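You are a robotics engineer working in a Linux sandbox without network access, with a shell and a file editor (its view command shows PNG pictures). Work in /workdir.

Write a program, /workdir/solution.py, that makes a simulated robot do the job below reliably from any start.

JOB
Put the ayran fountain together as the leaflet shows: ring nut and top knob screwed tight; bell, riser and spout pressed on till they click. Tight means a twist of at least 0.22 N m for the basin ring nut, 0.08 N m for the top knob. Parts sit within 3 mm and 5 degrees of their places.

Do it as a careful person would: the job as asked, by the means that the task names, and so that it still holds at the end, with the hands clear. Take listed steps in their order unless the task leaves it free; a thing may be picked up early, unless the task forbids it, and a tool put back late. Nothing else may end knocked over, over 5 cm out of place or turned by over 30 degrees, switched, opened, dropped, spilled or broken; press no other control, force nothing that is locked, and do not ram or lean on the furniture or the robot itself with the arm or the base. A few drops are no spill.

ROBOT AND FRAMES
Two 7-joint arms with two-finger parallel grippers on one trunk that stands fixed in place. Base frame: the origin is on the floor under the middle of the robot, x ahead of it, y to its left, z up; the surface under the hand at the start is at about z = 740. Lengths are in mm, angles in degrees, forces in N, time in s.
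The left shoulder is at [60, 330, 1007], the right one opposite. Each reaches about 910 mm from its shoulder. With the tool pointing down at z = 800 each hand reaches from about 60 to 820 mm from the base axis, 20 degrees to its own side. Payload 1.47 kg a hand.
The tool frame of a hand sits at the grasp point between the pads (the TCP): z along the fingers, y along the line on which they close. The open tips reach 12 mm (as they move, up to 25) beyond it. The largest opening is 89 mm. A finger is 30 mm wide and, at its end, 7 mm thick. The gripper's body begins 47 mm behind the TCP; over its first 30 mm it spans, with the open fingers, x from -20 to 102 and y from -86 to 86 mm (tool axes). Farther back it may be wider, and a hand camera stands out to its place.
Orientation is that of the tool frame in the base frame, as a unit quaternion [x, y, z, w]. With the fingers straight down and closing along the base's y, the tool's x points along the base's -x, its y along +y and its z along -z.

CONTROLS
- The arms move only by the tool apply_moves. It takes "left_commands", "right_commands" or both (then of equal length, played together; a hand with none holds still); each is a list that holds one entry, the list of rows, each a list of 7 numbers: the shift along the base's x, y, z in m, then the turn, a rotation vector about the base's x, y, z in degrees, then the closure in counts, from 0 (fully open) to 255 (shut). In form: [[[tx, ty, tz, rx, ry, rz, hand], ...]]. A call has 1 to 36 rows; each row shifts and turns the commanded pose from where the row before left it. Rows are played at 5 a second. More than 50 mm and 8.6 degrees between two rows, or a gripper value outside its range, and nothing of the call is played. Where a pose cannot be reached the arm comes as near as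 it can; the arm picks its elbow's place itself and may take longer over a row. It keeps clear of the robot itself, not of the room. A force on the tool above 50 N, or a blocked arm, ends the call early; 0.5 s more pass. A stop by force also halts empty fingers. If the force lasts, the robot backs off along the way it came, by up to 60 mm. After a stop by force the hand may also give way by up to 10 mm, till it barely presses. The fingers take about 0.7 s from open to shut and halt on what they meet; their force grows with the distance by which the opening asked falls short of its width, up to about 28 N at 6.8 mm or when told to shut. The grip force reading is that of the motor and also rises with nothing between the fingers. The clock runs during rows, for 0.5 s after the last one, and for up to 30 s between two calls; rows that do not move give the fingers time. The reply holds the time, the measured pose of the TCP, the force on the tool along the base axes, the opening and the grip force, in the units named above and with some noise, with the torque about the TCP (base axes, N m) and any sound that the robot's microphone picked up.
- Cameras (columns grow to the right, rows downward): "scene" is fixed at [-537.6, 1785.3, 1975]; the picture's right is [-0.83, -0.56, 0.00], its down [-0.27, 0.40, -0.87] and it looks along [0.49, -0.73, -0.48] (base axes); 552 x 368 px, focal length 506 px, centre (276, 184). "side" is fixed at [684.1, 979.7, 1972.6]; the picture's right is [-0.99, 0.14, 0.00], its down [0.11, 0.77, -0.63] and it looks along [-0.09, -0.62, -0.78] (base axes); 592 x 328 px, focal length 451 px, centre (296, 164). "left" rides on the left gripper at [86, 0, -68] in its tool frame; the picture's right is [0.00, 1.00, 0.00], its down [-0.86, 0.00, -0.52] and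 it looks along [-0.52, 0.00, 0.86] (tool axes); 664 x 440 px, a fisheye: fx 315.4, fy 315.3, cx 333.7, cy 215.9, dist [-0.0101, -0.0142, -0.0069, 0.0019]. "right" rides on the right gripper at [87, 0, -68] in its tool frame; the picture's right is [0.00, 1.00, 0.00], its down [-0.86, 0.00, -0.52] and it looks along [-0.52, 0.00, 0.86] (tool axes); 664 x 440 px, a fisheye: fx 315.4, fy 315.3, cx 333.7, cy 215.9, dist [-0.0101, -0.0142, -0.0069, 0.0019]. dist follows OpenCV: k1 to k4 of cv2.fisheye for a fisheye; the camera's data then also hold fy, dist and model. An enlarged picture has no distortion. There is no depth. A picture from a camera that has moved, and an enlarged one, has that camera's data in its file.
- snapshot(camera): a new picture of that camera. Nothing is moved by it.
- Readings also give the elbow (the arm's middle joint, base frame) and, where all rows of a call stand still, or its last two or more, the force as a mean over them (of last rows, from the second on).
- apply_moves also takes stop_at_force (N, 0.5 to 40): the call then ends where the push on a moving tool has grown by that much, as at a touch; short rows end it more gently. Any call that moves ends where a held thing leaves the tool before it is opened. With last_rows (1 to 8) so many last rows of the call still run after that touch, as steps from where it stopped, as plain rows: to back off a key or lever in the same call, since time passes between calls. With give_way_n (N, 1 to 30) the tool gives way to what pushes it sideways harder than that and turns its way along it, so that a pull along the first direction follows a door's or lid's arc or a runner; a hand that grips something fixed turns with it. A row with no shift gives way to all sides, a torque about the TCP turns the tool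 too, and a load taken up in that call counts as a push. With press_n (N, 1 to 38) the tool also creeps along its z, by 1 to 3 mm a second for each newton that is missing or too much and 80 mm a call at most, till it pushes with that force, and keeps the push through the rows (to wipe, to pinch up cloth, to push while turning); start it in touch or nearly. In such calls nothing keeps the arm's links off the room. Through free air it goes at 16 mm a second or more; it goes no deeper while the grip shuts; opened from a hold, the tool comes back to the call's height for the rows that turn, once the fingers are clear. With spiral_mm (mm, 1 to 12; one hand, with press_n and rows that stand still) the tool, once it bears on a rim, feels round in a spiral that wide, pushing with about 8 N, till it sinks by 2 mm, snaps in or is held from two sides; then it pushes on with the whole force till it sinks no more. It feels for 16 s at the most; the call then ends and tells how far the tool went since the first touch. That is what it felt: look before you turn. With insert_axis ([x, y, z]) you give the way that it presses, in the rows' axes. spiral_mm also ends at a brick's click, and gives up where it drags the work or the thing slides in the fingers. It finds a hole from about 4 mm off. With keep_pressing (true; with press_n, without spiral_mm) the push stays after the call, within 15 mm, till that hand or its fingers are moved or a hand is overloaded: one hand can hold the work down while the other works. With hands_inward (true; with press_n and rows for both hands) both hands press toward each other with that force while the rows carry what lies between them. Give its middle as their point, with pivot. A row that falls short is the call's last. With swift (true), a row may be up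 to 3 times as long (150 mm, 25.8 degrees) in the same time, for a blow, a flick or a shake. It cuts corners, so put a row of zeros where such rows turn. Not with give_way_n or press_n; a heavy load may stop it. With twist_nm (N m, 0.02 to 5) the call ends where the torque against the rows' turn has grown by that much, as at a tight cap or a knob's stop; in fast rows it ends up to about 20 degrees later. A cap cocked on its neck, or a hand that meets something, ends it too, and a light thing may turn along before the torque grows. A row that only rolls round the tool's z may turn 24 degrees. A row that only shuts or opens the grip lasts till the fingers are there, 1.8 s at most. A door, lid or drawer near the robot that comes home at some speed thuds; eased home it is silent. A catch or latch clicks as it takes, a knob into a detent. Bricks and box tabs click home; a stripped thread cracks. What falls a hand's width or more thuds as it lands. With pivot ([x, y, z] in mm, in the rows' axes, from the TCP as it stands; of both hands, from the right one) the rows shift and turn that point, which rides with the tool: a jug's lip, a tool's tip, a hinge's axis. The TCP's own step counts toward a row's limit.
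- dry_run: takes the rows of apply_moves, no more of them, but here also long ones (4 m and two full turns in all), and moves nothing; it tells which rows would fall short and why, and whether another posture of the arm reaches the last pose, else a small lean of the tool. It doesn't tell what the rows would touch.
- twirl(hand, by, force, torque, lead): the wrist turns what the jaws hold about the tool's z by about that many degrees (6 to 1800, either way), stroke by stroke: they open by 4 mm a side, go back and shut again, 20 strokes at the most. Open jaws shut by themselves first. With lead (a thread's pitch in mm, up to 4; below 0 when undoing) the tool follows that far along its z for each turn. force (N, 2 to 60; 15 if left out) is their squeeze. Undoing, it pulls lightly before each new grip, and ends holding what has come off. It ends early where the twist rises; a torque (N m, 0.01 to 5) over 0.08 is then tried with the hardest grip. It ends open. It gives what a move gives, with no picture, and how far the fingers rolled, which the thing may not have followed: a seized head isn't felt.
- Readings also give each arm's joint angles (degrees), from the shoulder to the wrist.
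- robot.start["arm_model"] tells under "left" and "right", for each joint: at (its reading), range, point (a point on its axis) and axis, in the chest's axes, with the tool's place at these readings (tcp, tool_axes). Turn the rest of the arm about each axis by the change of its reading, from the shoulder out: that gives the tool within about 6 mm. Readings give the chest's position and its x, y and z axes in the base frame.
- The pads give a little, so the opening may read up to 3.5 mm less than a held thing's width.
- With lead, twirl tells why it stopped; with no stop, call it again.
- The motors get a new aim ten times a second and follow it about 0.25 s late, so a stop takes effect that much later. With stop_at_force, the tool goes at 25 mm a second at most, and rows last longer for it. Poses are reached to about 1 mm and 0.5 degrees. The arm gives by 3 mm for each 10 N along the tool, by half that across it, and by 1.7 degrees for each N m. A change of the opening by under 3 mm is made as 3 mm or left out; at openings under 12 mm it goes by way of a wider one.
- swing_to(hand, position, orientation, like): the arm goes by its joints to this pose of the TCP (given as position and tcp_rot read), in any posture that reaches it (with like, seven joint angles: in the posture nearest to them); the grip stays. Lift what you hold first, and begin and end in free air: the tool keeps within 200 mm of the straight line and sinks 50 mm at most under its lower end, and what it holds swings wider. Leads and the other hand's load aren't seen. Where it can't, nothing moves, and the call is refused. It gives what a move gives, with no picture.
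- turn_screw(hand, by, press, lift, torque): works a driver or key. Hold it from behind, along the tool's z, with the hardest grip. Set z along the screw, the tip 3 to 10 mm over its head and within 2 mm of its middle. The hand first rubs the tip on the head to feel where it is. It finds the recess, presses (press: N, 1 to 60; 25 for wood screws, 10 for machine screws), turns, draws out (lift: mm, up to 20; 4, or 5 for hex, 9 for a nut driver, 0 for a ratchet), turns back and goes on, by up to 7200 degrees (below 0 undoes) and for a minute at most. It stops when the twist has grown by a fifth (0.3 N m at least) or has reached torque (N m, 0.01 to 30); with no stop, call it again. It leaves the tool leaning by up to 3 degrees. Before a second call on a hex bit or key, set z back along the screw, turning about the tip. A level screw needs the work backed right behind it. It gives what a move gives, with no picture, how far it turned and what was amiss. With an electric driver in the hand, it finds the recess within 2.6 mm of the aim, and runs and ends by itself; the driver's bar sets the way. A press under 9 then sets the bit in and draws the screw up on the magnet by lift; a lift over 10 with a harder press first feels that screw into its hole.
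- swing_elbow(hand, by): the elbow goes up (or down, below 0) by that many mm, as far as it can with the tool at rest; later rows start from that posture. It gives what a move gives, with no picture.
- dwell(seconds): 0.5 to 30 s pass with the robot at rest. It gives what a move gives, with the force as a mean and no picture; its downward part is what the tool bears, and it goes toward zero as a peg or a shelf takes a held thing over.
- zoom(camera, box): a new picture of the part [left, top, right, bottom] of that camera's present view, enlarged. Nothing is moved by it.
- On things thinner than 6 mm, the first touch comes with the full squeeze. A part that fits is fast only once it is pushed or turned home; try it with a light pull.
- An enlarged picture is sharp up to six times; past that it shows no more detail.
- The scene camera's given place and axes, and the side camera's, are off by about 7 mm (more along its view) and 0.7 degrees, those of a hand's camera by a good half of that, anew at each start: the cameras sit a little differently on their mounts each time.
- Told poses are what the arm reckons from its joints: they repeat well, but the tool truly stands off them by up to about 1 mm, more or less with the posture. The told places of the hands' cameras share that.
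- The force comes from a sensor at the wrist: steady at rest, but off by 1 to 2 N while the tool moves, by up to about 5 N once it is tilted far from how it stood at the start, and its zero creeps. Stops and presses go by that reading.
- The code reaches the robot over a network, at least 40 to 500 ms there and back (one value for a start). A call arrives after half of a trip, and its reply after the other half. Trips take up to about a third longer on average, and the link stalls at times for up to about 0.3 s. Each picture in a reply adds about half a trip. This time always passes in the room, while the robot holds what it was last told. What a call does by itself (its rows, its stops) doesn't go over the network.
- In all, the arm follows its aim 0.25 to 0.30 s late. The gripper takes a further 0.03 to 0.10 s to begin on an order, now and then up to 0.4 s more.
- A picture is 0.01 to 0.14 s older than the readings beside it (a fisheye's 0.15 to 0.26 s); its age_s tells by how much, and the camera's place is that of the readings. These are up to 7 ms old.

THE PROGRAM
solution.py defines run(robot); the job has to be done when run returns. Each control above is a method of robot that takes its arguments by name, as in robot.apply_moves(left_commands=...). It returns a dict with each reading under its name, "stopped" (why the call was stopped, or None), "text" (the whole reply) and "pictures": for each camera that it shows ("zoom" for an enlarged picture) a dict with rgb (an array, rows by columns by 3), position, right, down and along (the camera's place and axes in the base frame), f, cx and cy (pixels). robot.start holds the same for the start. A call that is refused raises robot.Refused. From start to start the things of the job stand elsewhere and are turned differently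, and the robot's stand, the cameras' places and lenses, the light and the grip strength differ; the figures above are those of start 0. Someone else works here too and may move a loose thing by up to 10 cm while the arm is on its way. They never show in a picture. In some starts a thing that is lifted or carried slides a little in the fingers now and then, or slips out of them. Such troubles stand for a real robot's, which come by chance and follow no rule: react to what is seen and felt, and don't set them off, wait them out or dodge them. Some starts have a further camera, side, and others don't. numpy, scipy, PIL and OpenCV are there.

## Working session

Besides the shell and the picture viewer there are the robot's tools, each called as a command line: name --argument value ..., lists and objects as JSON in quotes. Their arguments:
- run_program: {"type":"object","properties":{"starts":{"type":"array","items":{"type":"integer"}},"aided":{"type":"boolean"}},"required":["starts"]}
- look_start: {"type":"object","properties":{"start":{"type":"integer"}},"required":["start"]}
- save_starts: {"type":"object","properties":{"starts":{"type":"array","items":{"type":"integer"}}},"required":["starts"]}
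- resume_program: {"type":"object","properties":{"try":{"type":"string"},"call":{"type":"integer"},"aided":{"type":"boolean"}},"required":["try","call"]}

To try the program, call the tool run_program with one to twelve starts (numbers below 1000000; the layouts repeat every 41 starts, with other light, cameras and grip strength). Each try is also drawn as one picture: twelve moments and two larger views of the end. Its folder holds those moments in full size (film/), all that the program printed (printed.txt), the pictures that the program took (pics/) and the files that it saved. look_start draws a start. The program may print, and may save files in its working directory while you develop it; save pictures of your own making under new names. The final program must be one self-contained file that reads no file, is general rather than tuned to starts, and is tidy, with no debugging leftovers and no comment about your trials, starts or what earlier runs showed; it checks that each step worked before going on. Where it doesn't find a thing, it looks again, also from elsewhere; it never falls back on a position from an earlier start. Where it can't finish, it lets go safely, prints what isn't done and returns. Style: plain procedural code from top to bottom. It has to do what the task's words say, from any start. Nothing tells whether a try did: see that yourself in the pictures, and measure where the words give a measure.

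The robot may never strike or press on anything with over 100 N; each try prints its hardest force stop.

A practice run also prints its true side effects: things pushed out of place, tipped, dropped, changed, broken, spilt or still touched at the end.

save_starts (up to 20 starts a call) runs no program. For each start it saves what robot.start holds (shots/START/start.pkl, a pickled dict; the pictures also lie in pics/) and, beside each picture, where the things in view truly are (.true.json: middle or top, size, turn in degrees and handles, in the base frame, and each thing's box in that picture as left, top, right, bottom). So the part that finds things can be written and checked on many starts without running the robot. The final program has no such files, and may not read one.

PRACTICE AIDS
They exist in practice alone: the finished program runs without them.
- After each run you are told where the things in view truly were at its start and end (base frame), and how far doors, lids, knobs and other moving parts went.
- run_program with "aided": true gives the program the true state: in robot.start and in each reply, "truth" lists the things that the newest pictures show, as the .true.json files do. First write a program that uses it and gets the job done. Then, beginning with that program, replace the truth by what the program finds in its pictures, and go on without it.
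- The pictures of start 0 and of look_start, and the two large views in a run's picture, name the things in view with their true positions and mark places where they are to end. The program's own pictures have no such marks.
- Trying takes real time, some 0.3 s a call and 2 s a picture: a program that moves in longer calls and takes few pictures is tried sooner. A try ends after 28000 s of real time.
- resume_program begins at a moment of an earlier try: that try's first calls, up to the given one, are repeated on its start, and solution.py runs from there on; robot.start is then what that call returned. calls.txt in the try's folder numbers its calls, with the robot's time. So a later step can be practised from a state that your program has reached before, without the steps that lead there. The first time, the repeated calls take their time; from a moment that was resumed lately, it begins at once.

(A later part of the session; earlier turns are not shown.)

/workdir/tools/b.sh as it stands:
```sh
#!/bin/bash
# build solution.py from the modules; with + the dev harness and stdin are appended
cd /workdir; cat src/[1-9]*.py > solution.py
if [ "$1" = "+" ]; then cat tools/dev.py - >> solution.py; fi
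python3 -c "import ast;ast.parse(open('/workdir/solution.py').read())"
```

```bash
cd /workdir; cp solution.py /tmp/sol_051_dev.py; tools/b.sh; cp solution.py /tmp/sol_051.py; grep -n -E "^(>>|!!)" runs/051_start86/log.txt | sed -n 1,200p | cut -c1-120 | tail -75; grep -n -i -E "force on the tool (above|over|exceed)|50 N|overload" runs/051_start100/log.txt | cut -c1-400
```

```text
124:>> relocate right dish True call 34
125:>> pick right dish True call 34
137:>> set_down right call 45
145:>> relocate right knob True call 51
146:>> pick right knob True call 51
156:>> set_down right call 60
165:>> mount gasket call 66
167:>> pick left gasket False call 66
180:>> set_on gasket call 78
188:>> lower gasket call 84
193:>> check_seat gasket call 87
195:>> mount basin call 88
197:>> pick left basin False call 88
207:>> set_on basin call 97
219:>> lower basin call 107
224:>> check_seat basin call 110
226:>> mount ring nut call 111
228:>> pick left ring nut False call 111
238:>> set_on ring nut call 120
250:>> lower ring nut call 130
263:>> check_seat ring nut call 141
265:>> mount impeller call 142
267:>> look_at_shaft call 142
271:>> pick left impeller False call 144
281:>> set_on impeller call 153
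290:>> lower impeller call 160
295:>> lower impeller call 163
300:>> check_seat impeller call 166
302:>> mount bell call 167
304:>> pick left bell False call 167
314:>> set_on bell call 176
316:!! set_on Trouble the bell slipped out of the fingers
317:>> free_hands call 177
322:>> survey call 181
514:>> lay_out call 220
516:>> relocate right bell False call 220
517:>> pick right bell False call 220
525:!! pick Trouble the bell is not as it was
526:>> free_hands call 227
531:>> survey call 231
709:>> lay_out call 269
711:>> relocate right bell False call 269
712:>> pick right bell False call 269
735:!! pick Trouble the fingers missed the bell
736:>> free_hands call 291
741:>> survey call 295
919:>> lay_out call 333
921:>> relocate right bell False call 333
922:>> pick right bell False call 333
927:!! pick Trouble the bell is not as it was
928:>> free_hands call 337
933:>> survey call 341
1125:>> lay_out call 380
1127:>> relocate right bell False call 380
1128:>> pick right bell False call 380
1140:!! pick Trouble the bell is not as it was
1141:>> free_hands call 391
1146:>> survey call 395
1324:>> lay_out call 433
1326:>> relocate right bell False call 433
1327:>> pick right bell False call 433
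1332:!! pick Trouble the bell is not as it was
1333:>> free_hands call 437
1338:>> survey call 441
1516:>> lay_out call 479
1518:>> relocate right bell False call 479
1519:>> pick right bell False call 479
1524:!! pick Trouble the bell is not as it was
1525:>> free_hands call 483
1530:>> survey call 487
1722:>> lay_out call 526
1724:>> relocate right bell False call 526
1725:>> pick right bell False call 526
1730:!! pick Trouble the bell is not as it was
1731:>> free_hands call 530
681:328 t913 apply l {'press_n': 26, 'give_way_n': 1.5} 8 [665.6, 136.0, 977.1] F [-2.2, 0.1, 1.1] T [0.03, -0.03, 0.0] w 5.6 g 27.1 J [18, 33, 0, 70, -1, 76, -4] E [254, 268, 1224] | heard: snap, pop / stops so far: 1, the hardest at 50 N / stopped in row 7 (left hand): the force on the tool passed its limit at 50 N (the readings are from after the stop)
682:329 t914 swing l {'to': [665.6, 136.0, 977.1]}  [665.3, 136.3, 977.1] F [-1.8, 0.1, 0.3] T [0.02, -0.16, 0.01] w 5.6 g 27.1 J [18, 33, 0, 70, -1, 76, -4] E [254, 268, 1224] | heard: snap / stops so far: 1, the hardest at 50 N
683:330 t916 apply l  1 [665.9, 135.9, 977.1] F [-1.0, 0.0, 0.2] T [0.0, -0.16, 0.0] w 43.9 g 0.1 J [18, 33, 0, 70, -1, 76, -4] E [255, 268, 1223] | stops so far: 1, the hardest at 50 N
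684:331 t918 apply l  8 [664.4, 135.5, 1041.6] F [-1.1, -0.2, 0.1] T [0.04, -0.18, 0.01] w 43.9 g 0.0 J [18, 35, 1, 57, -1, 88, -4] E [260, 266, 1218] | stops so far: 1, the hardest at 50 N
690:333 t922 apply l  5 [664.6, 135.6, 1070.1] F [-0.7, 0.1, 0.2] T [0.0, -0.11, 0.01] w 43.9 g 0.1 J [18, 38, 1, 47, -1, 94, -4] E [270, 263, 1207] | stops so far: 1, the hardest at 50 N
691:334 t925 swing l {'to': [300.0, 390.0, 1080.0]}  [299.8, 390.1, 1079.6] F [-1.0, -0.1, 0.2] T [0.02, -0.16, 0.02] w 43.9 g 0.1 J [0, -46, -9, 136, -6, 90, 8] E [-116, 339, 1247] | stops so far: 1, the hardest at 50 N
692:335 t926 apply r  1 [300.7, -390.2, 1080.1] F [0.1, 0.0, -0.3] T [-0.02, 0.0, -0.01] w 42.8 g 0.0 J [1, -46, -9, 135, -7, 90, 8] E [-114, -340, 1248] | stops so far: 1, the hardest at 50 N
693:336 t929 swing r {'to': [580.0, -330.0, 1080.0]}  [579.4, -331.0, 1080.4] F [0.1, 0.1, -0.5] T [-0.02, -0.01, -0.01] w 42.8 g 0.0 J [2, 8, -2, 88, 0, 83, 0] E [154, -329, 1290] | stops so far: 1, the hardest at 50 N
694:337 t935 apply r  18 [528.6, -31.4, 827.4] F [-0.2, 0.0, -0.2] T [0.0, -0.05, 0.0] w 42.8 g 0.0 J [26, 26, 7, 106, -4, 48, 69] E [215, -247, 1247] | stops so far: 1, the hardest at 50 N
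696:339 t937 apply r  1 [528.5, -31.5, 827.3] F [-0.1, 0.2, -0.4] T [-0.03, -0.03, 0.0] w 42.8 g 0.0 J [26, 26, 7, 106, -4, 48, 69] E [215, -247, 1247] | stops so far: 1, the hardest at 50 N
697:340 t938 apply r  4 [527.4, -32.0, 795.6] F [-0.1, -0.1, -0.4] T [0.01, -0.03, 0.01] w 42.8 g 0.1 J [27, 29, 6, 108, -4, 43, 70] E [224, -241, 1238] | stops so far: 1, the hardest at 50 N
698:341 t941 apply r {'stop_at_force': 6} 7 [527.0, -31.9, 767.4] F [0.2, -0.1, -0.4] T [0.0, 0.01, 0.01] w 42.8 g 0.0 J [26, 32, 8, 108, -6, 40, 72] E [237, -237, 1227] | stops so far: 1, the hardest at 50 N
699:342 t942 apply r  1 [527.0, -32.0, 767.4] F [0.0, 0.0, -0.2] T [-0.01, -0.03, 0.0] w 22.9 g 27.8 J [26, 32, 8, 108, -7, 40, 72] E [237, -237, 1227] | stops so far: 1, the hardest at 50 N
700:343 t944 apply r  3 [527.0, -32.0, 767.4] F [-0.1, 0.0, -0.2] T [-0.02, -0.04, 0.01] w 22.9 g 28.0 J [26, 32, 8, 108, -7, 40, 72] E [237, -237, 1227] | stops so far: 1, the hardest at 50 N
701:344 t946 apply r  6 [527.2, -32.0, 812.4] F [0.1, 0.4, -1.0] T [-0.07, -0.01, 0.0] w 22.9 g 28.3 J [25, 27, 8, 108, -6, 46, 71] E [220, -246, 1244] | stops so far: 1, the hardest at 50 N
703:345 t950 apply r  16 [520.2, -60.0, 849.3] F [0.7, -0.6, -1.0] T [0.09, 0.07, 0.07] w 22.9 g 28.1 J [-3, 19, 22, 124, 61, 42, 58] E [202, -317, 1268] | stops so far: 1, the hardest at 50 N
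706:347 t953 apply l  1 [300.1, 389.6, 1079.9] F [-0.9, -0.2, 0.3] T [0.05, -0.14, 0.01] w 38.9 g 0.1 J [0, -46, -9, 135, -6, 90, 8] E [-115, 339, 1247] | stops so far: 1, the hardest at 50 N
707:348 t956 swing l {'to': [580.0, 330.0, 1080.0]}  [579.1, 330.6, 1079.9] F [-0.8, -0.1, 0.3] T [0.02, -0.14, 0.0] w 38.9 g 0.0 J [2, 8, -3, 88, 0, 83, 0] E [154, 329, 1290] | stops so far: 1, the hardest at 50 N
708:349 t961 apply l  17 [520.6, 20.6, 907.0] F [-1.0, -0.2, 0.6] T [0.12, -0.08, 0.11] w 38.9 g 0.0 J [10, 13, 12, 120, 60, 45, -22] E [173, 298, 1280] | stops so far: 1, the hardest at 50 N
710:351 t964 apply l  4 [520.9, 1.0, 889.1] F [-0.9, -0.1, 0.9] T [0.14, -0.07, 0.1] w 38.9 g 0.0 J [12, 17, 14, 119, 62, 42, -23] E [188, 291, 1273] | stops so far: 1, the hardest at 50 N
711:352 t966 apply l {'stop_at_force': 5} 7 [521.2, -14.6, 872.7] F [-1.3, -0.1, 0.7] T [0.13, -0.12, 0.14] w 38.9 g 0.0 J [13, 20, 15, 118, 63, 39, -24] E [200, 284, 1266] | stops so far: 1, the hardest at 50 N
712:353 t968 apply l {'stop_at_force': 4} 5 [521.3, -18.6, 867.9] F [-1.2, 0.0, 0.5] T [0.1, -0.1, 0.13] w 38.9 g 0.1 J [13, 21, 15, 118, 64, 39, -24] E [203, 282, 1263] | stops so far: 1, the hardest at 50 N
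713:354 t969 apply l  1 [521.2, -18.8, 868.0] F [-1.3, 0.0, 1.1] T [0.12, -0.11, 0.18] w 22.9 g 27.4 J [13, 21, 15, 118, 64, 39, -24] E [203, 282, 1263] | stops so far: 1, the hardest at 50 N
714:355 t971 apply l  3 [521.2, -18.7, 868.0] F [-1.4, -0.2, 1.0] T [0.1, -0.12, 0.22] w 22.9 g 28.0 J [13, 21, 15, 118, 64, 39, -24] E [203, 282, 1263] | stops so far: 1, the hardest at 50 N
715:356 t972 apply r  1 [520.3, -59.9, 849.4] F [0.8, -0.5, -0.5] T [0.09, 0.08, 0.08] w 33.7 g 0.1 J [-3, 19, 22, 124, 61, 42, 58] E [202, -317, 1268] | stops so far: 1, the hardest at 50 N
716:357 t974 apply r  7 [520.1, -109.6, 898.5] F [1.0, -0.5, -0.6] T [0.11, 0.1, 0.1] w 33.7 g 0.1 J [-7, 11, 19, 125, 56, 52, 61] E [164, -327, 1286] | stops so far: 1, the hardest at 50 N
717:358 t977 apply r  10 [519.7, -109.9, 1070.4] F [0.8, -0.5, -0.9] T [0.14, 0.08, 0.09] w 33.7 g 0.1 J [-9, -2, 16, 112, 49, 71, 80] E [101, -321, 1302] | stops so far: 1, the hardest at 50 N
718:359 t980 swing r {'to': [300.0, -390.0, 1080.0]}  [299.8, -390.0, 1080.0] F [0.4, 0.1, -0.7] T [-0.02, 0.05, 0.0] w 33.7 g 0.1 J [1, -46, -9, 135, -6, 90, 8] E [-116, -340, 1247] | stops so far: 1, the hardest at 50 N
720:360 t985 apply l  20 [519.7, -41.6, 812.8] F [-0.9, -0.1, 0.5] T [0.02, -0.15, 0.01] w 22.9 g 28.2 J [42, 33, -3, 98, 2, 49, 8] E [215, 197, 1224] | stops so far: 1, the hardest at 50 N
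723:362 t987 apply l  2 [518.7, -41.8, 801.7] F [-0.8, 0.1, 0.4] T [-0.01, -0.14, 0.0] w 22.9 g 28.0 J [42, 34, -3, 98, 2, 48, 8] E [217, 193, 1220] | stops so far: 1, the hardest at 50 N
724:363 t991 apply l {'stop_at_force': 3} 12 [519.0, -41.8, 772.9] F [-0.7, -0.2, 2.5] T [0.03, -0.13, 0.0] w 22.9 g 27.5 J [42, 37, -3, 98, 2, 45, 8] E [225, 187, 1209] | stops so far: 1, the hardest at 50 N
725:364 t992 apply l  1 [518.2, -41.7, 771.2] F [-0.8, 0.1, 0.2] T [0.0, -0.13, 0.0] w 38.9 g 0.0 J [42, 37, -3, 98, 2, 45, 8] E [226, 186, 1208] | stops so far: 1, the hardest at 50 N
726:365 t995 apply l  8 [518.7, -41.9, 836.3] F [-0.8, 0.1, 0.1] T [0.0, -0.15, 0.01] w 38.9 g 0.1 J [42, 31, -3, 96, 2, 53, 9] E [209, 202, 1231] | stops so far: 1, the hardest at 50 N
728:366 t996 apply l  1 [518.8, -41.9, 836.3] F [-0.8, 0.0, 0.3] T [0.01, -0.15, 0.0] w 42.8 g 0.1 J [42, 31, -3, 96, 2, 53, 9] E [209, 202, 1231] | stops so far: 1, the hardest at 50 N
729:367 t999 apply l  7 [518.7, -41.3, 827.2] F [-0.7, -0.1, 0.2] T [0.02, -0.12, 0.0] w 42.8 g 0.1 J [39, 32, 0, 97, 0, 51, -6] E [215, 205, 1229] | stops so far: 1, the hardest at 50 N
731:369 t1001 apply l  1 [518.7, -41.4, 827.2] F [-0.9, -0.1, 0.3] T [0.02, -0.15, 0.01] w 42.8 g 0.0 J [39, 32, 0, 97, 0, 51, -6] E [215, 205, 1229] | stops so far: 1, the hardest at 50 N
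732:370 t1002 apply l  4 [518.6, -41.4, 796.0] F [-0.9, -0.1, 0.4] T [0.02, -0.15, 0.0] w 42.8 g 0.0 J [39, 35, 0, 98, 0, 47, -6] E [224, 199, 1218] | stops so far: 1, the hardest at 50 N
733:371 t1005 apply l {'stop_at_force': 6} 7 [518.6, -41.6, 766.8] F [-0.7, 0.1, 0.1] T [-0.01, -0.12, 0.02] w 42.8 g 0.0 J [39, 38, 0, 98, 0, 44, -6] E [232, 192, 1207] | stops so far: 1, the hardest at 50 N
734:372 t1006 apply l  1 [518.7, -41.6, 767.0] F [-0.8, -0.1, 0.4] T [0.01, -0.14, 0.01] w 22.3 g 27.6 J [39, 38, 0, 98, 0, 44, -6] E [232, 192, 1207] | stops so far: 1, the hardest at 50 N
735:373 t1008 apply l  3 [518.7, -41.6, 767.0] F [-0.7, 0.2, 0.4] T [0.0, -0.12, 0.01] w 22.3 g 28.2 J [39, 38, 0, 98, 0, 44, -6] E [232, 192, 1207] | stops so far: 1, the hardest at 50 N
736:374 t1010 apply l  6 [518.5, -41.4, 811.7] F [-0.9, -0.1, -0.2] T [0.03, -0.15, 0.0] w 22.3 g 28.0 J [38, 33, 1, 98, 0, 49, -6] E [220, 203, 1224] | stops so far: 1, the hardest at 50 N
738:375 t1014 apply l  16 [642.3, 145.7, 1026.8] F [-0.6, 0.1, -0.2] T [0.0, -0.11, 0.0] w 22.3 g 28.0 J [23, 29, -7, 68, 3, 83, -6] E [235, 264, 1239] | stops so far: 1, the hardest at 50 N
742:378 t1018 apply l  4 [666.0, 136.2, 1013.8] F [-0.8, 0.0, 0.0] T [0.0, -0.13, 0.01] w 22.3 g 28.0 J [22, 36, -7, 60, 4, 85, -6] E [260, 256, 1214] | stops so far: 1, the hardest at 50 N
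743:379 t1020 apply l {'stop_at_force': 5} 7 [666.3, 137.6, 993.5] F [-0.9, 0.2, 0.1] T [-0.02, -0.16, 0.01] w 22.3 g 27.9 J [22, 35, -7, 64, 4, 81, -6] E [258, 257, 1217] | stops so far: 1, the hardest at 50 N
744:380 t1022 apply l  3 [666.1, 136.6, 993.0] F [-0.7, 0.0, -0.3] T [0.0, -0.13, 0.0] w 22.3 g 28.1 J [22, 35, -7, 64, 4, 81, -6] E [258, 258, 1217] | stops so far: 1, the hardest at 50 N
746:381 t1024 apply l {'stop_at_force': 5} 8 [665.6, 136.6, 984.5] F [-1.0, 0.5, 1.3] T [0.05, -0.13, 0.01] w 22.3 g 28.1 J [22, 35, -7, 66, 4, 80, -6] E [257, 258, 1218] | stops so far: 1, the hardest at 50 N
749:382 t1026 apply l  1 [665.4, 136.7, 983.3] F [-1.0, 0.1, 0.5] T [0.0, -0.17, 0.01] w 32.4 g 0.1 J [22, 35, -7, 66, 4, 79, -6] E [257, 258, 1218] | stops so far: 1, the hardest at 50 N
750:383 t1028 swing l {'to': [665.7, 136.9, 983.5]}  [665.8, 137.5, 983.2] F [-0.8, 0.1, 0.3] T [-0.02, -0.15, 0.0] w 32.4 g 0.0 J [22, 34, -8, 67, 5, 79, 60] E [256, 257, 1219] | stops so far: 1, the hardest at 50 N
751:384 t1030 apply l  1 [665.9, 137.2, 983.5] F [-0.7, 0.0, 0.4] T [-0.01, -0.17, 0.0] w 22.9 g 2.6 J [22, 34, -8, 67, 5, 79, 59] E [256, 256, 1219] | stops so far: 1, the hardest at 50 N
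753:385 t1031 apply l  1 [665.9, 137.2, 983.5] F [-0.8, 0.1, 0.4] T [0.0, -0.14, 0.01] w 32.4 g 0.0 J [22, 34, -8, 67, 5, 79, 59] E [256, 256, 1219] | stops so far: 1, the hardest at 50 N
754:386 t1034 swing l {'to': [665.7, 136.9, 983.5]}  [665.3, 136.7, 983.8] F [-0.8, 0.0, 0.1] T [0.02, -0.15, 0.0] w 32.4 g 0.1 J [24, 34, -9, 67, 5, 79, 150] E [254, 254, 1220] | stops so far: 1, the hardest at 50 N
755:387 t1035 swing l {'to': [665.7, 136.9, 983.5]}  [665.4, 136.8, 983.6] F [-0.8, 0.2, 0.1] T [-0.01, -0.14, 0.0] w 32.4 g 0.1 J [24, 34, -10, 67, 6, 79, 150] E [254, 253, 1219] | stops so far: 1, the hardest at 50 N
756:388 t1036 apply l  1 [665.5, 136.8, 983.6] F [-0.9, 0.2, 0.0] T [0.01, -0.18, 0.0] w 22.9 g 3.0 J [24, 34, -10, 67, 6, 79, 150] E [254, 253, 1219] | stops so far: 1, the hardest at 50 N
758:389 t1039 swing l {'to': [665.7, 136.9, 983.5]}  [665.8, 136.8, 983.3] F [-0.8, 0.1, 0.3] T [0.05, -0.18, 0.0] w 22.3 g 2.2 J [24, 35, -10, 67, 6, 79, 60] E [255, 254, 1219] | stops so far: 1, the hardest at 50 N
760:390 t1042 swing l {'to': [665.7, 136.9, 983.5]}  [665.7, 136.6, 983.1] F [-0.7, 0.2, 0.2] T [-0.01, -0.13, 0.02] w 22.3 g 1.8 J [23, 35, -8, 67, 4, 79, -39] E [256, 256, 1219] | stops so far: 1, the hardest at 50 N
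762:391 t1046 swing l {'to': [665.7, 136.9, 983.5]}  [665.5, 136.7, 983.2] F [-0.9, 0.1, -1.7] T [-0.04, -0.17, 0.01] w 22.3 g 2.0 J [20, 34, -3, 66, 2, 79, -149] E [258, 262, 1219] | stops so far: 1, the hardest at 50 N
764:392 t1047 apply l  1 [665.7, 136.6, 983.4] F [-0.7, 0.3, 0.3] T [-0.03, -0.12, 0.01] w 32.4 g 0.0 J [20, 34, -3, 66, 2, 79, -149] E [258, 262, 1219] | stops so far: 1, the hardest at 50 N
765:393 t1054 swing l {'to': [665.7, 136.8, 983.5]}  [666.0, 137.0, 983.6] F [-0.8, 0.0, 0.2] T [0.0, -0.14, 0.0] w 32.4 g 0.0 J [20, 34, -4, 67, 2, 79, 150] E [257, 261, 1219] | stops so far: 1, the hardest at 50 N
766:394 t1055 swing l {'to': [665.7, 136.8, 983.5]}  [666.1, 136.7, 983.8] F [-0.8, 0.0, 0.5] T [0.01, -0.14, 0.0] w 32.4 g 0.0 J [24, 35, -9, 66, 5, 79, 148] E [255, 254, 1218] | stops so far: 1, the hardest at 50 N
767:395 t1056 apply l  1 [666.0, 136.4, 983.6] F [-1.0, 0.1, 0.5] T [-0.02, -0.14, 0.0] w 22.3 g 0.3 J [23, 35, -9, 66, 5, 79, 148] E [255, 254, 1218] | stops so far: 1, the hardest at 50 N
769:396 t1059 swing l {'to': [665.7, 136.8, 983.5]}  [665.8, 136.9, 983.4] F [-0.8, 0.3, 0.6] T [-0.02, -0.16, 0.0] w 22.9 g 27.1 J [23, 35, -9, 66, 5, 79, 60] E [256, 255, 1218] | stops so far: 1, the hardest at 50 N
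771:397 t1062 swing l {'to': [665.7, 136.8, 983.5]}  [665.9, 136.5, 983.2] F [-0.8, 0.0, 0.4] T [0.02, -0.13, 0.0] w 22.9 g 26.8 J [22, 35, -7, 67, 4, 79, -39] E [256, 256, 1219] | stops so far: 1, the hardest at 50 N
773:398 t1067 swing l {'to': [665.7, 136.8, 983.5]}  [665.5, 136.7, 982.9] F [-1.1, 0.1, 0.3] T [-0.03, -0.2, 0.0] w 22.9 g 26.9 J [21, 34, -5, 67, 3, 79, -149] E [257, 260, 1219] | stops so far: 1, the hardest at 50 N
775:399 t1069 apply l  1 [665.6, 136.7, 982.9] F [-0.7, 0.1, 0.3] T [0.0, -0.13, 0.0] w 32.0 g 0.1 J [21, 34, -5, 67, 3, 79, -149] E [257, 260, 1219] | stops so far: 1, the hardest at 50 N
776:400 t1076 swing l {'to': [665.7, 136.8, 983.5]}  [665.8, 136.3, 983.6] F [-0.8, 0.2, 0.5] T [-0.01, -0.13, 0.0] w 32.0 g 0.0 J [22, 34, -7, 67, 4, 79, 149] E [256, 256, 1219] | stops so far: 1, the hardest at 50 N
777:401 t1077 apply l  1 [665.8, 136.4, 983.7] F [-0.7, 0.2, 0.3] T [-0.01, -0.15, 0.0] w 22.9 g 2.3 J [22, 34, -7, 67, 4, 79, 149] E [256, 256, 1219] | stops so far: 1, the hardest at 50 N
779:402 t1080 swing l {'to': [665.7, 136.8, 983.5]}  [665.6, 136.7, 983.4] F [-1.1, 0.0, 0.3] T [0.0, -0.16, 0.0] w 22.3 g 0.9 J [21, 34, -6, 67, 3, 79, 60] E [256, 259, 1219] | stops so far: 1, the hardest at 50 N
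781:403 t1083 swing l {'to': [665.7, 136.8, 983.5]}  [665.6, 136.7, 983.2] F [-0.9, 0.5, 0.3] T [-0.05, -0.16, 0.0] w 22.9 g 2.0 J [20, 34, -4, 67, 2, 79, -39] E [257, 261, 1219] | stops so far: 1, the hardest at 50 N
783:404 t1086 swing l {'to': [665.7, 136.8, 983.5]}  [665.7, 137.0, 983.1] F [-0.9, -0.4, 0.2] T [0.0, -0.16, -0.01] w 22.9 g 1.9 J [20, 34, -3, 67, 2, 79, -150] E [257, 263, 1219] | stops so far: 1, the hardest at 50 N
785:405 t1088 apply l  1 [665.7, 137.0, 983.1] F [-0.9, 0.2, 0.3] T [-0.01, -0.16, 0.01] w 31.7 g 0.0 J [20, 34, -3, 67, 2, 79, -150] E [257, 263, 1219] | stops so far: 1, the hardest at 50 N
786:406 t1095 swing l {'to': [665.7, 136.9, 983.5]}  [665.9, 136.6, 983.3] F [-0.9, 0.1, 0.3] T [0.01, -0.15, 0.0] w 31.7 g 0.1 J [20, 34, -3, 67, 2, 79, 150] E [257, 262, 1219] | stops so far: 1, the hardest at 50 N
787:407 t1096 apply l  1 [665.9, 136.6, 983.1] F [-1.1, 0.0, 0.2] T [0.0, -0.17, 0.0] w 22.9 g 2.2 J [20, 34, -3, 67, 2, 79, 150] E [257, 262, 1219] | stops so far: 1, the hardest at 50 N
789:408 t1099 swing l {'to': [665.7, 136.9, 983.5]}  [665.6, 136.9, 982.9] F [-1.0, -0.3, 0.3] T [-0.03, -0.14, 0.01] w 22.9 g 2.8 J [20, 34, -3, 67, 2, 79, 60] E [258, 263, 1219] | stops so far: 1, the hardest at 50 N
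791:409 t1102 swing l {'to': [665.7, 136.9, 983.5]}  [665.6, 136.8, 983.0] F [-1.0, 0.1, 0.0] T [0.0, -0.15, 0.01] w 22.9 g 2.5 J [18, 34, -1, 67, 0, 79, -39] E [258, 265, 1219] | stops so far: 1, the hardest at 50 N
793:410 t1105 swing l {'to': [665.7, 136.9, 983.5]}  [665.6, 136.8, 983.0] F [-1.1, 0.2, 0.1] T [-0.04, -0.14, 0.02] w 22.3 g 1.7 J [16, 34, 3, 67, -2, 79, -149] E [260, 270, 1219] | stops so far: 1, the hardest at 50 N
795:411 t1107 apply l  1 [665.6, 136.8, 983.0] F [-0.8, 0.2, 0.3] T [-0.01, -0.14, 0.0] w 32.4 g 0.1 J [16, 34, 3, 67, -2, 79, -149] E [260, 270, 1220] | stops so far: 1, the hardest at 50 N
796:412 t1114 swing l {'to': [665.7, 136.9, 983.5]}  [665.8, 136.9, 983.1] F [-0.9, 0.0, 0.3] T [0.01, -0.16, 0.0] w 32.4 g 0.1 J [18, 34, 0, 67, 0, 79, 149] E [258, 266, 1220] | stops so far: 1, the hardest at 50 N
797:413 t1115 apply l  1 [665.7, 136.8, 983.3] F [-1.1, 0.0, 0.2] T [-0.01, -0.16, 0.0] w 22.3 g 0.3 J [18, 34, 0, 67, 0, 79, 149] E [258, 266, 1220] | stops so far: 1, the hardest at 50 N
799:414 t1118 swing l {'to': [665.7, 136.9, 983.5]}  [665.7, 136.8, 983.1] F [-1.0, 0.0, 0.2] T [0.0, -0.16, 0.01] w 22.9 g 27.1 J [18, 34, 0, 66, 0, 79, 60] E [259, 266, 1219] | stops so far: 1, the hardest at 50 N
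801:415 t1121 swing l {'to': [665.7, 136.9, 983.5]}  [665.6, 136.7, 982.8] F [-0.8, 0.2, 0.2] T [0.02, -0.16, 0.0] w 22.9 g 27.0 J [17, 34, 2, 67, -1, 79, -39] E [260, 269, 1219] | stops so far: 1, the hardest at 50 N
803:416 t1125 swing l {'to': [665.7, 136.9, 983.5]}  [665.6, 136.8, 982.4] F [-0.8, -0.1, -1.6] T [-0.01, -0.17, -0.01] w 22.9 g 26.8 J [17, 34, 1, 67, -1, 79, -150] E [259, 268, 1220] | stops so far: 1, the hardest at 50 N
805:417 t1127 apply l  1 [665.6, 136.5, 983.6] F [-0.9, 0.3, 0.3] T [-0.03, -0.16, 0.0] w 32.0 g 0.1 J [17, 34, 1, 67, -1, 79, -150] E [259, 268, 1219] | stops so far: 1, the hardest at 50 N
806:418 t1134 swing l {'to': [665.7, 136.9, 983.5]}  [665.3, 136.4, 983.0] F [-1.0, 0.3, 0.4] T [-0.04, -0.16, -0.01] w 32.0 g 0.1 J [19, 34, -1, 67, 1, 79, 149] E [258, 265, 1220] | stops so far: 1, the hardest at 50 N
807:419 t1135 swing l {'to': [665.7, 136.9, 983.5]}  [665.5, 136.6, 983.0] F [-1.0, 0.2, -0.1] T [-0.02, -0.17, 0.0] w 32.0 g 0.1 J [22, 34, -6, 67, 4, 79, 148] E [256, 258, 1219] | stops so far: 1, the hardest at 50 N
808:420 t1137 apply l  1 [665.5, 136.7, 983.1] F [-1.0, 0.3, 0.3] T [-0.03, -0.17, 0.0] w 22.9 g 2.3 J [22, 34, -6, 67, 4, 79, 148] E [256, 258, 1219] | stops so far: 1, the hardest at 50 N
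810:421 t1140 swing l {'to': [665.7, 136.9, 983.5]}  [665.5, 136.6, 982.8] F [-1.1, 0.1, 0.4] T [0.01, -0.18, 0.01] w 22.3 g 1.5 J [20, 34, -3, 67, 2, 79, 61] E [258, 262, 1219] | stops so far: 1, the hardest at 50 N
812:422 t1143 swing l {'to': [665.7, 136.9, 983.5]}  [665.4, 136.7, 982.8] F [-0.9, 0.1, -0.2] T [0.0, -0.19, -0.01] w 22.9 g 1.3 J [18, 34, 0, 67, 0, 79, -39] E [258, 266, 1220] | stops so far: 1, the hardest at 50 N
814:423 t1146 swing l {'to': [665.7, 136.9, 983.5]}  [665.6, 136.7, 983.0] F [-1.1, 0.2, -0.1] T [-0.02, -0.17, -0.01] w 22.9 g 2.2 J [16, 34, 2, 67, -1, 79, -149] E [260, 270, 1219] | stops so far: 1, the hardest at 50 N
816:424 t1147 apply l  1 [665.6, 136.7, 983.0] F [-0.8, 0.1, 0.2] T [-0.01, -0.14, 0.0] w 31.7 g 0.1 J [16, 34, 2, 67, -1, 79, -149] E [260, 270, 1219] | stops so far: 1, the hardest at 50 N
817:425 t1154 swing l {'to': [665.7, 136.9, 983.5]}  [665.6, 136.8, 983.9] F [-1.2, 0.2, 0.0] T [-0.02, -0.2, -0.01] w 31.7 g 0.0 J [17, 34, 1, 67, 0, 79, 149] E [259, 268, 1220] | stops so far: 1, the hardest at 50 N
818:426 t1156 apply l  1 [665.6, 136.7, 983.8] F [-0.9, 0.4, 0.3] T [-0.04, -0.16, 0.0] w 22.9 g 2.2 J [17, 34, 1, 67, 0, 79, 150] E [259, 267, 1220] | stops so far: 1, the hardest at 50 N
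820:427 t1158 swing l {'to': [665.7, 136.9, 983.5]}  [665.8, 136.6, 983.6] F [-1.1, 0.2, 0.5] T [-0.01, -0.19, 0.01] w 22.9 g 3.0 J [18, 34, 0, 67, 0, 79, 60] E [259, 267, 1219] | stops so far: 1, the hardest at 50 N
822:428 t1162 swing l {'to': [665.7, 136.9, 983.5]}  [665.8, 136.5, 983.5] F [-0.8, 0.3, 0.0] T [-0.04, -0.15, -0.01] w 22.9 g 2.7 J [16, 34, 2, 67, -1, 79, -40] E [259, 269, 1219] | stops so far: 1, the hardest at 50 N
824:429 t1165 swing l {'to': [665.7, 136.9, 983.5]}  [665.9, 136.9, 983.3] F [-1.1, 0.2, 0.2] T [-0.02, -0.19, 0.0] w 22.3 g 1.7 J [15, 34, 4, 67, -2, 79, -150] E [261, 272, 1219] | stops so far: 1, the hardest at 50 N
826:430 t1166 apply l  1 [665.9, 136.9, 983.3] F [-1.2, 0.2, 0.3] T [-0.02, -0.2, 0.0] w 32.4 g 0.1 J [15, 34, 4, 67, -2, 79, -150] E [261, 272, 1219] | stops so far: 1, the hardest at 50 N
827:431 t1173 swing l {'to': [665.7, 136.9, 983.5]}  [665.6, 137.2, 983.1] F [-1.2, 0.3, 0.0] T [-0.03, -0.21, 0.0] w 32.4 g 0.1 J [18, 34, 0, 67, 0, 79, 149] E [259, 267, 1220] | stops so far: 1, the hardest at 50 N
828:432 t1174 apply l  1 [665.6, 137.1, 983.3] F [-1.7, 0.0, 0.3] T [-0.02, -0.23, 0.0] w 22.9 g 2.6 J [18, 34, 0, 67, 0, 79, 149] E [259, 267, 1220] | stops so far: 1, the hardest at 50 N
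830:433 t1177 swing l {'to': [665.7, 136.9, 983.5]}  [665.8, 137.1, 983.1] F [-1.1, 0.1, 0.2] T [-0.03, -0.19, 0.01] w 22.9 g 2.6 J [17, 34, 1, 67, 0, 79, 60] E [259, 268, 1219] | stops so far: 1, the hardest at 50 N
832:434 t1181 swing l {'to': [665.7, 136.9, 983.5]}  [665.7, 136.9, 983.3] F [-1.2, 0.1, 0.3] T [-0.06, -0.17, 0.0] w 22.3 g 16.2 J [16, 34, 3, 67, -2, 79, -39] E [260, 270, 1219] | stops so far: 1, the hardest at 50 N
834:435 t1184 swing l {'to': [665.7, 136.8, 983.5]}  [665.8, 136.9, 983.4] F [-1.0, -0.1, 0.1] T [-0.01, -0.17, 0.02] w 22.9 g 3.8 J [14, 34, 6, 67, -4, 79, -149] E [261, 275, 1220] | stops so far: 1, the hardest at 50 N
836:436 t1186 apply l  1 [665.8, 136.9, 983.4] F [-0.9, 0.2, 0.2] T [-0.02, -0.16, 0.0] w 32.8 g 0.1 J [14, 34, 6, 67, -4, 79, -149] E [261, 275, 1220] | stops so far: 1, the hardest at 50 N
837:437 t1190 swing l {'to': [665.7, 136.8, 983.5]}  [665.7, 136.2, 983.3] F [-1.1, 0.3, 0.3] T [-0.04, -0.19, 0.0] w 32.8 g 0.1 J [14, 34, 5, 66, -3, 79, 0] E [261, 273, 1219] | stops so far: 1, the hardest at 50 N
838:438 t1191 swing l {'to': [665.7, 136.8, 983.5]}  [665.9, 136.5, 983.3] F [-0.9, 0.5, 0.1] T [-0.06, -0.17, 0.0] w 32.8 g 0.2 J [16, 34, 2, 66, -2, 79, -1] E [260, 270, 1219] | stops so far: 1, the hardest at 50 N
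839:439 t1192 apply l  1 [665.9, 136.5, 983.3] F [-0.9, 0.3, 0.3] T [-0.02, -0.17, -0.01] w 22.9 g 2.5 J [16, 34, 2, 66, -2, 79, -1] E [260, 270, 1219] | stops so far: 1, the hardest at 50 N
841:440 t1194 apply l  1 [665.9, 136.5, 983.3] F [-0.9, 0.4, 0.2] T [-0.04, -0.17, -0.01] w 22.9 g 25.5 J [16, 34, 2, 66, -2, 79, -1] E [260, 270, 1219] | stops so far: 1, the hardest at 50 N
842:441 t1195 apply l {'twist_nm': 0.12} 8 [665.9, 136.5, 983.3] F [-1.0, 0.3, 0.1] T [-0.07, -0.19, -0.04] w 22.9 g 25.9 J [16, 34, 3, 66, -2, 79, -3] E [260, 270, 1219] | stops so far: 1, the hardest at 50 N / stopped in row 2 (left hand): the torque grew by the amount asked
843:442 t1197 apply l  1 [665.9, 136.5, 983.3] F [-0.8, 0.2, 0.1] T [-0.03, -0.15, 0.0] w 42.8 g 0.1 J [16, 34, 3, 66, -2, 79, -3] E [260, 270, 1219] | stops so far: 1, the hardest at 50 N
844:443 t1199 apply l  8 [666.2, 136.8, 1048.2] F [-0.9, 0.4, -0.1] T [-0.05, -0.15, -0.01] w 42.8 g 0.0 J [16, 37, 3, 51, -2, 92, -3] E [270, 266, 1208] | stops so far: 1, the hardest at 50 N
848:445 t1202 apply l  4 [660.6, 138.5, 1069.6] F [-1.2, 0.3, 0.2] T [-0.04, -0.22, -0.01] w 42.8 g 0.1 J [16, 38, 3, 47, -2, 96, -3] E [271, 265, 1206] | stops so far: 1, the hardest at 50 N
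849:446 t1205 swing l {'to': [300.0, 390.0, 1080.0]}  [299.6, 389.8, 1079.4] F [-0.7, 0.1, -0.1] T [-0.01, -0.13, -0.01] w 42.8 g 0.0 J [0, -46, -9, 136, -6, 90, 8] E [-116, 339, 1247] | stops so far: 1, the hardest at 50 N
850:447 t1207 apply l  1 [299.6, 389.8, 1079.1] F [-1.1, 0.1, 0.1] T [-0.01, -0.19, 0.0] w 88.7 g 0.0 J [0, -46, -9, 136, -6, 90, 8] E [-115, 339, 1247] | stops so far: 1, the hardest at 50 N
851:448 t1208 apply r  1 [299.8, -389.9, 1080.0] F [0.0, 0.1, 0.1] T [-0.03, -0.02, 0.01] w 88.7 g 0.1 J [0, -46, -9, 135, -6, 90, 8] E [-115, -340, 1247] | stops so far: 1, the hardest at 50 N
```

View /workdir/runs/051_start86/film.png

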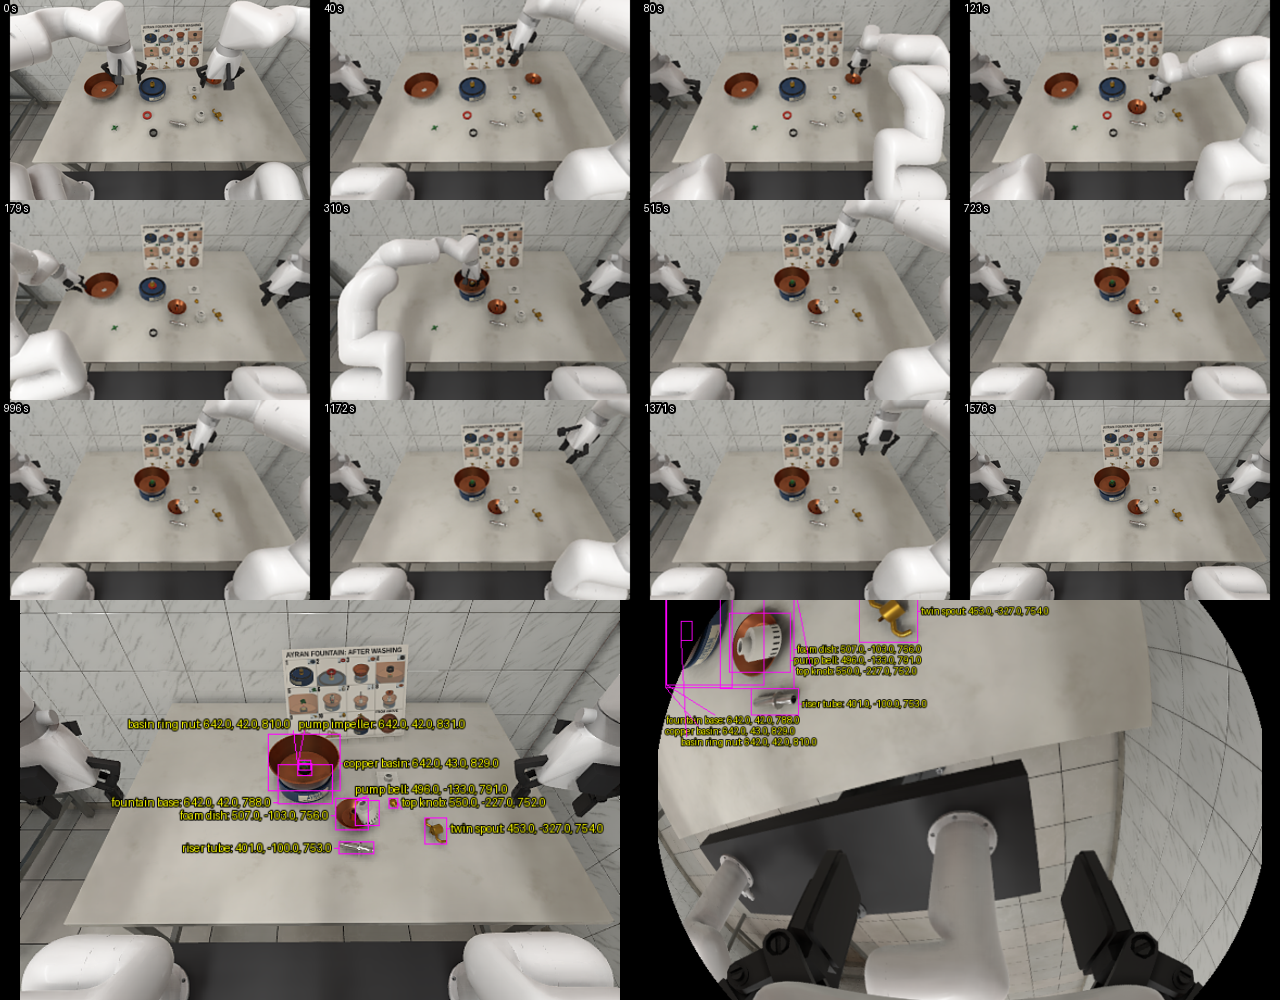

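```bash
cd /workdir; for d in runs/051_*; do echo "== $d: snaps $(grep -o 'heard:[^/|]*' $d/log.txt | grep -o snap | wc -l) pops $(grep -o 'heard:[^/|]*' $d/log.txt | grep -o pop | wc -l) other: $(grep -o 'heard:[^/|]*' $d/log.txt | grep -v -E 'snap|pop' | tr '\n' ' ')"; grep "twirl" $d/log.txt | sed -E 's/.*\}  \[[0-9.-]+, [0-9.-]+, ([0-9.]+)\].* w ([0-9.]+) .*rolled: ([0-9.]+)(.*)/z\1 w\2 \3 \4/' | sed -E 's/ \/ strokes: [0-9]+//; s/stopped: the twist at the wrist rose to the torque asked for/TIGHT/; s/stops so far[^/]*//' | tr '\n' ';'; echo; grep "twist_nm" $d/log.txt | sed -E 's/ F \[[^]]*\]//; s/ E \[[^]]*\]//; s/J \[[^]]*, (-?[0-9]+)\]/J7 \1/; s/stops so far[^/]*//' | cut -c1-170; done; sed -n 676,681p runs/051_start100/log.txt | cut -c1-200
```

```text
== runs/051_start100: snaps 4 pops 1 other: 
z832.1 w64.1 1080.0 ;z830.2 w64.1 900.0 ;z830.0 w64.1 190.0  / TIGHT;
441 t1195 apply l {'twist_nm': 0.12} 8 [665.9, 136.5, 983.3] T [-0.07, -0.19, -0.04] w 22.9 g 25.9 J7 -3 | / stopped in row 2 (left hand): the torque grew by the amount a
== runs/051_start101: snaps 3 pops 0 other: 
z833.9 w63.6 1080.0 ;z831.3 w63.6 900.0 ;z830.0 w63.6 182.0  / TIGHT;
403 t984 apply l {'twist_nm': 0.12} 8 [638.0, 158.2, 983.8] T [0.0, 0.06, -0.04] w 22.4 g 25.9 J7 -2 | stopped in row 2 (left hand): the torque grew by the amount asked
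== runs/051_start103: snaps 3 pops 0 other: 
z834.7 w62.7 1080.0 ;z829.9 w61.6 900.0 ;z829.8 w61.6 182.0  / TIGHT;
431 t1023 apply l {'twist_nm': 0.12} 8 [649.1, 115.1, 983.2] T [-0.03, -0.08, -0.04] w 22.0 g 26.2 J7 -2 | stopped in row 2 (left hand): the torque grew by the amount ask
== runs/051_start104: snaps 3 pops 0 other: heard: thud  
z832.5 w61.6 1080.0 ;z829.4 w61.6 900.0 ;z829.5 w61.6 183.0  / TIGHT;
563 t1299 apply l {'twist_nm': 0.12} 8 [581.0, 85.2, 983.1] T [0.02, 0.04, -0.06] w 22.4 g 24.5 J7 -8 | stopped in row 3 (left hand): the torque grew by the amount asked
== runs/051_start105: snaps 3 pops 0 other: 
z833.2 w62.8 1070.0 ;z831.7 w61.6 900.0 ;z829.0 w61.6 205.0  / TIGHT;
456 t1128 apply l {'twist_nm': 0.12} 8 [650.1, 77.4, 982.9] T [0.2, 0.0, -0.04] w 22.8 g 26.5 J7 -2 | head pan, tilt: [2.9, 51.5] / stopped in row 2 (left hand): the torq
== runs/051_start86: snaps 0 pops 0 other: heard: thud  
z833.1 w61.7 1070.0 ;z832.0 w61.7 900.0 ;z829.5 w62.0 183.0  / TIGHT;
== runs/051_start89: snaps 3 pops 0 other: 
z834.3 w62.9 1090.0 ;z829.9 w61.6 890.0 ;z829.7 w61.6 182.0  / TIGHT;
458 t1092 apply l {'twist_nm': 0.12} 8 [645.4, 102.5, 983.1] T [-0.06, 0.08, -0.04] w 22.7 g 26.0 J7 -1 | stopped in row 2 (left hand): the torque grew by the amount aske
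== runs/051_start90: snaps 4 pops 1 other: 
z834.6 w62.7 1100.0 ;z830.6 w61.6 900.0 ;z830.2 w61.6 133.0  / TIGHT;
414 t1080 apply l {'twist_nm': 0.12} 8 [364.1, -17.4, 983.5] T [-0.02, -0.08, -0.03] w 22.4 g 25.8 J7 -1 | head pan, tilt: [1.5, 54.1] / stopped in row 2 (left hand): the
== runs/051_start92: snaps 3 pops 0 other: 
z833.6 w62.6 1080.0 ;z832.4 w61.9 900.0 ;z829.3 w61.9 183.0  / TIGHT;
395 t922 apply l {'twist_nm': 0.12} 8 [644.7, 107.5, 983.2] T [0.05, 0.04, 0.0] w 22.3 g 27.8 J7 -3 | stopped in row 2 (left hand): the torque grew by the amount asked
== runs/051_start93: snaps 3 pops 0 other: heard: thud  heard: thud  
z833.3 w63.6 1090.0 ;z833.1 w63.6 900.0 ;z829.5 w63.2 134.0  / TIGHT;
508 t1161 apply l {'twist_nm': 0.12} 8 [483.7, 68.2, 983.7] T [0.03, -0.08, -0.06] w 22.8 g 25.9 J7 -2 | stopped in row 2 (left hand): the torque grew by the amount asked
== runs/051_start96: snaps 4 pops 1 other: 
z833.6 w61.5 1080.0 ;z831.9 w61.5 900.0 ;z829.9 w61.5 182.0  / TIGHT;
471 t1198 apply l {'twist_nm': 0.12} 8 [667.8, 171.5, 983.4] T [-0.07, -0.03, -0.07] w 22.4 g 25.6 J7 -4 | stopped in row 3 (left hand): the torque grew by the amount ask
== runs/051_start97: snaps 3 pops 0 other: 
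z831.5 w61.6 1080.0 ;z829.9 w61.6 900.0 ;z829.4 w61.6 182.0  / TIGHT;
409 t927 apply l {'twist_nm': 0.12} 8 [611.8, 91.4, 983.4] T [-0.16, -0.02, -0.04] w 22.4 g 25.8 J7 -2 | stopped in row 2 (left hand): the torque grew by the amount asked
323 t904 apply l  1 [664.9, 136.7, 964.4] F [-0.9, -0.1, 0.2] T [0.03, -0.15, 0.0] w 38.3 g 0.1 J [17, 35, 1, 69, 0, 76, -5] E [260, 268, 1218] | 
324 t906 apply l  4 [665.0, 136.3, 979.4] F [-1.1, -0.2, 0.2] T [0.04, -0.18, 0.01] w 38.3 g 0.0 J [18, 34, 0, 67, 0, 78, -4] E [259, 267, 1219] | 
325 t907 apply l  1 [665.0, 136.3, 979.4] F [-1.0, -0.1, 0.2] T [0.03, -0.16, 0.01] w 5.6 g 27.1 J [18, 34, 0, 67, 0, 78, -4] E [259, 267, 1219] | 
326 t910 apply l {'press_n': 20, 'give_way_n': 1.5} 8 [665.5, 135.9, 978.5] F [-1.5, 0.1, 19.1] T [0.0, -0.08, 0.0] w 5.6 g 26.7 J [18, 33, 0, 70, 0, 76, -4] E [254, 268, 1224] | 
327 t911 swing l {'to': [665.5, 135.9, 978.5]}  [665.4, 136.0, 978.7] F [-1.1, -0.1, 0.6] T [0.02, -0.16, 0.0] w 5.6 g 26.7 J [18, 33, 0, 70, 0, 76, -4] E [254, 268, 1224] | 
328 t913 apply l {'press_n': 26, 'give_way_n': 1.5} 8 [665.6, 136.0, 977.1] F [-2.2, 0.1, 1.1] T [0.03, -0.03, 0.0] w 5.6 g 27.1 J [18, 33, 0, 70, -1, 76, -4] E [254, 268, 1224] | heard: snap, pop / s
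```

```bash
cd /workdir; for d in runs/051_start90 runs/051_start96; do echo == $d; grep -n -E "heard:|^>> (mount|snap_back|screw_knob)" $d/log.txt | sed -E 's/ T \[[^]]*\]//; s/ E \[[^]]*\]//; s/J \[[^]]*\]//; s/head pan[^/]*//' | cut -c1-190; done; echo; grep -h -E "press_n" runs/051_*/log.txt | grep -E "'press_n': (20|26|33)" | sed -E "s/.*'press_n': ([0-9]+).*\] F \[([^]]*)\].* w ([0-9.]+) .*\|(.*)/\1 w\3 F \2 \4/; s/head pan[^/]*//; s/stops so far.*//" | awk '{print $1,$2,$7,$8,$9}' | sort | uniq -c
```

```text
== runs/051_start90
186:>> mount gasket call 83
215:>> mount basin call 104
241:>> mount ring nut call 122
275:>> mount impeller call 148
307:>> mount bell call 170
334:191 t574 apply l {'press_n': 20, 'give_way_n': 1.5} 8 [363.6, -17.1, 875.2] F [-2.4, 1.4, 17.8] w 25.2 g 28.1  | / heard: snap
340:>> mount riser call 195
385:232 t664 apply l {'press_n': 20, 'give_way_n': 1.5} 8 [363.8, -17.7, 911.0] F [-1.7, 2.5, 19.5] w 16.5 g 28.4  | / heard: snap
391:>> mount dish call 236
422:>> mount spout call 259
476:305 t815 apply l {'press_n': 26, 'give_way_n': 1.5} 8 [364.3, -17.9, 976.5] F [-2.1, 2.8, 25.3] w 5.6 g 27.0  | / heard: snap
482:>> mount knob call 309
543:>> screw_knob call 358
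546:361 t926 apply l  1 [364.1, -17.3, 983.9] F [0.0, -0.2, 0.4] w 22.7 g 2.2  | / heard: pop
548:362 t927 apply l  1 [364.1, -17.4, 983.8] F [-0.2, 0.2, 0.2] w 31.6 g 0.0  | / heard: snap
== runs/051_start96
393:>> mount gasket call 122
427:>> mount basin call 148
454:>> mount ring nut call 167
494:>> mount impeller call 199
525:>> mount bell call 220
551:240 t684 apply l {'press_n': 20, 'give_way_n': 1.5} 8 [667.4, 170.9, 873.7] F [-3.3, 1.2, 18.7] w 25.8 g 28.1  | heard: snap
557:>> mount riser call 244
604:283 t774 apply l {'press_n': 20, 'give_way_n': 1.5} 8 [667.8, 170.4, 910.7] F [-3.6, 1.1, 18.8] w 16.3 g 27.9  | heard: snap
610:>> mount dish call 287
642:>> mount spout call 311
695:354 t918 apply l {'press_n': 26, 'give_way_n': 1.5} 8 [668.0, 170.8, 975.7] F [-2.7, 0.6, 23.9] w 5.4 g 27.0  | heard: snap, pop
696:355 t919 swing l {'to': [668.0, 170.8, 975.7]}  [667.9, 170.9, 975.7] F [-0.8, 0.2, 0.1] w 5.4 g 27.3  | heard: snap
701:>> mount knob call 358
764:>> screw_knob call 409

      1 20 w16.3 heard: snap 
      2 20 w16.4 heard: snap 
      1 20 w16.5 / heard: snap
      2 20 w16.5 heard: snap 
      1 20 w16.6 heard: snap 
      1 20 w16.7 heard: snap 
      1 20 w16.8 / heard: snap
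      2 20 w16.8 heard: snap 
      1 20 w25.1 heard: snap 
      2 20 w25.2 / heard: snap
      1 20 w25.2 heard: snap 
      2 20 w25.5 heard: snap 
      2 20 w25.6 heard: snap 
      1 20 w25.8 heard: snap 
      1 20 w25.9 heard: snap 
      1 20 w26.0 heard: snap 
      1 20 w5.4   
      2 20 w5.5   
      6 20 w5.6   
      1 20 w5.7   
      1 20 w5.8   
      1 26 w5.4 heard: snap, pop
      2 26 w5.5 heard: snap 
      2 26 w5.6 / heard: snap
      3 26 w5.6 heard: snap 
      1 26 w5.6 heard: snap, pop
      1 26 w5.7 heard: snap 
      1 26 w5.8 heard: snap 
```

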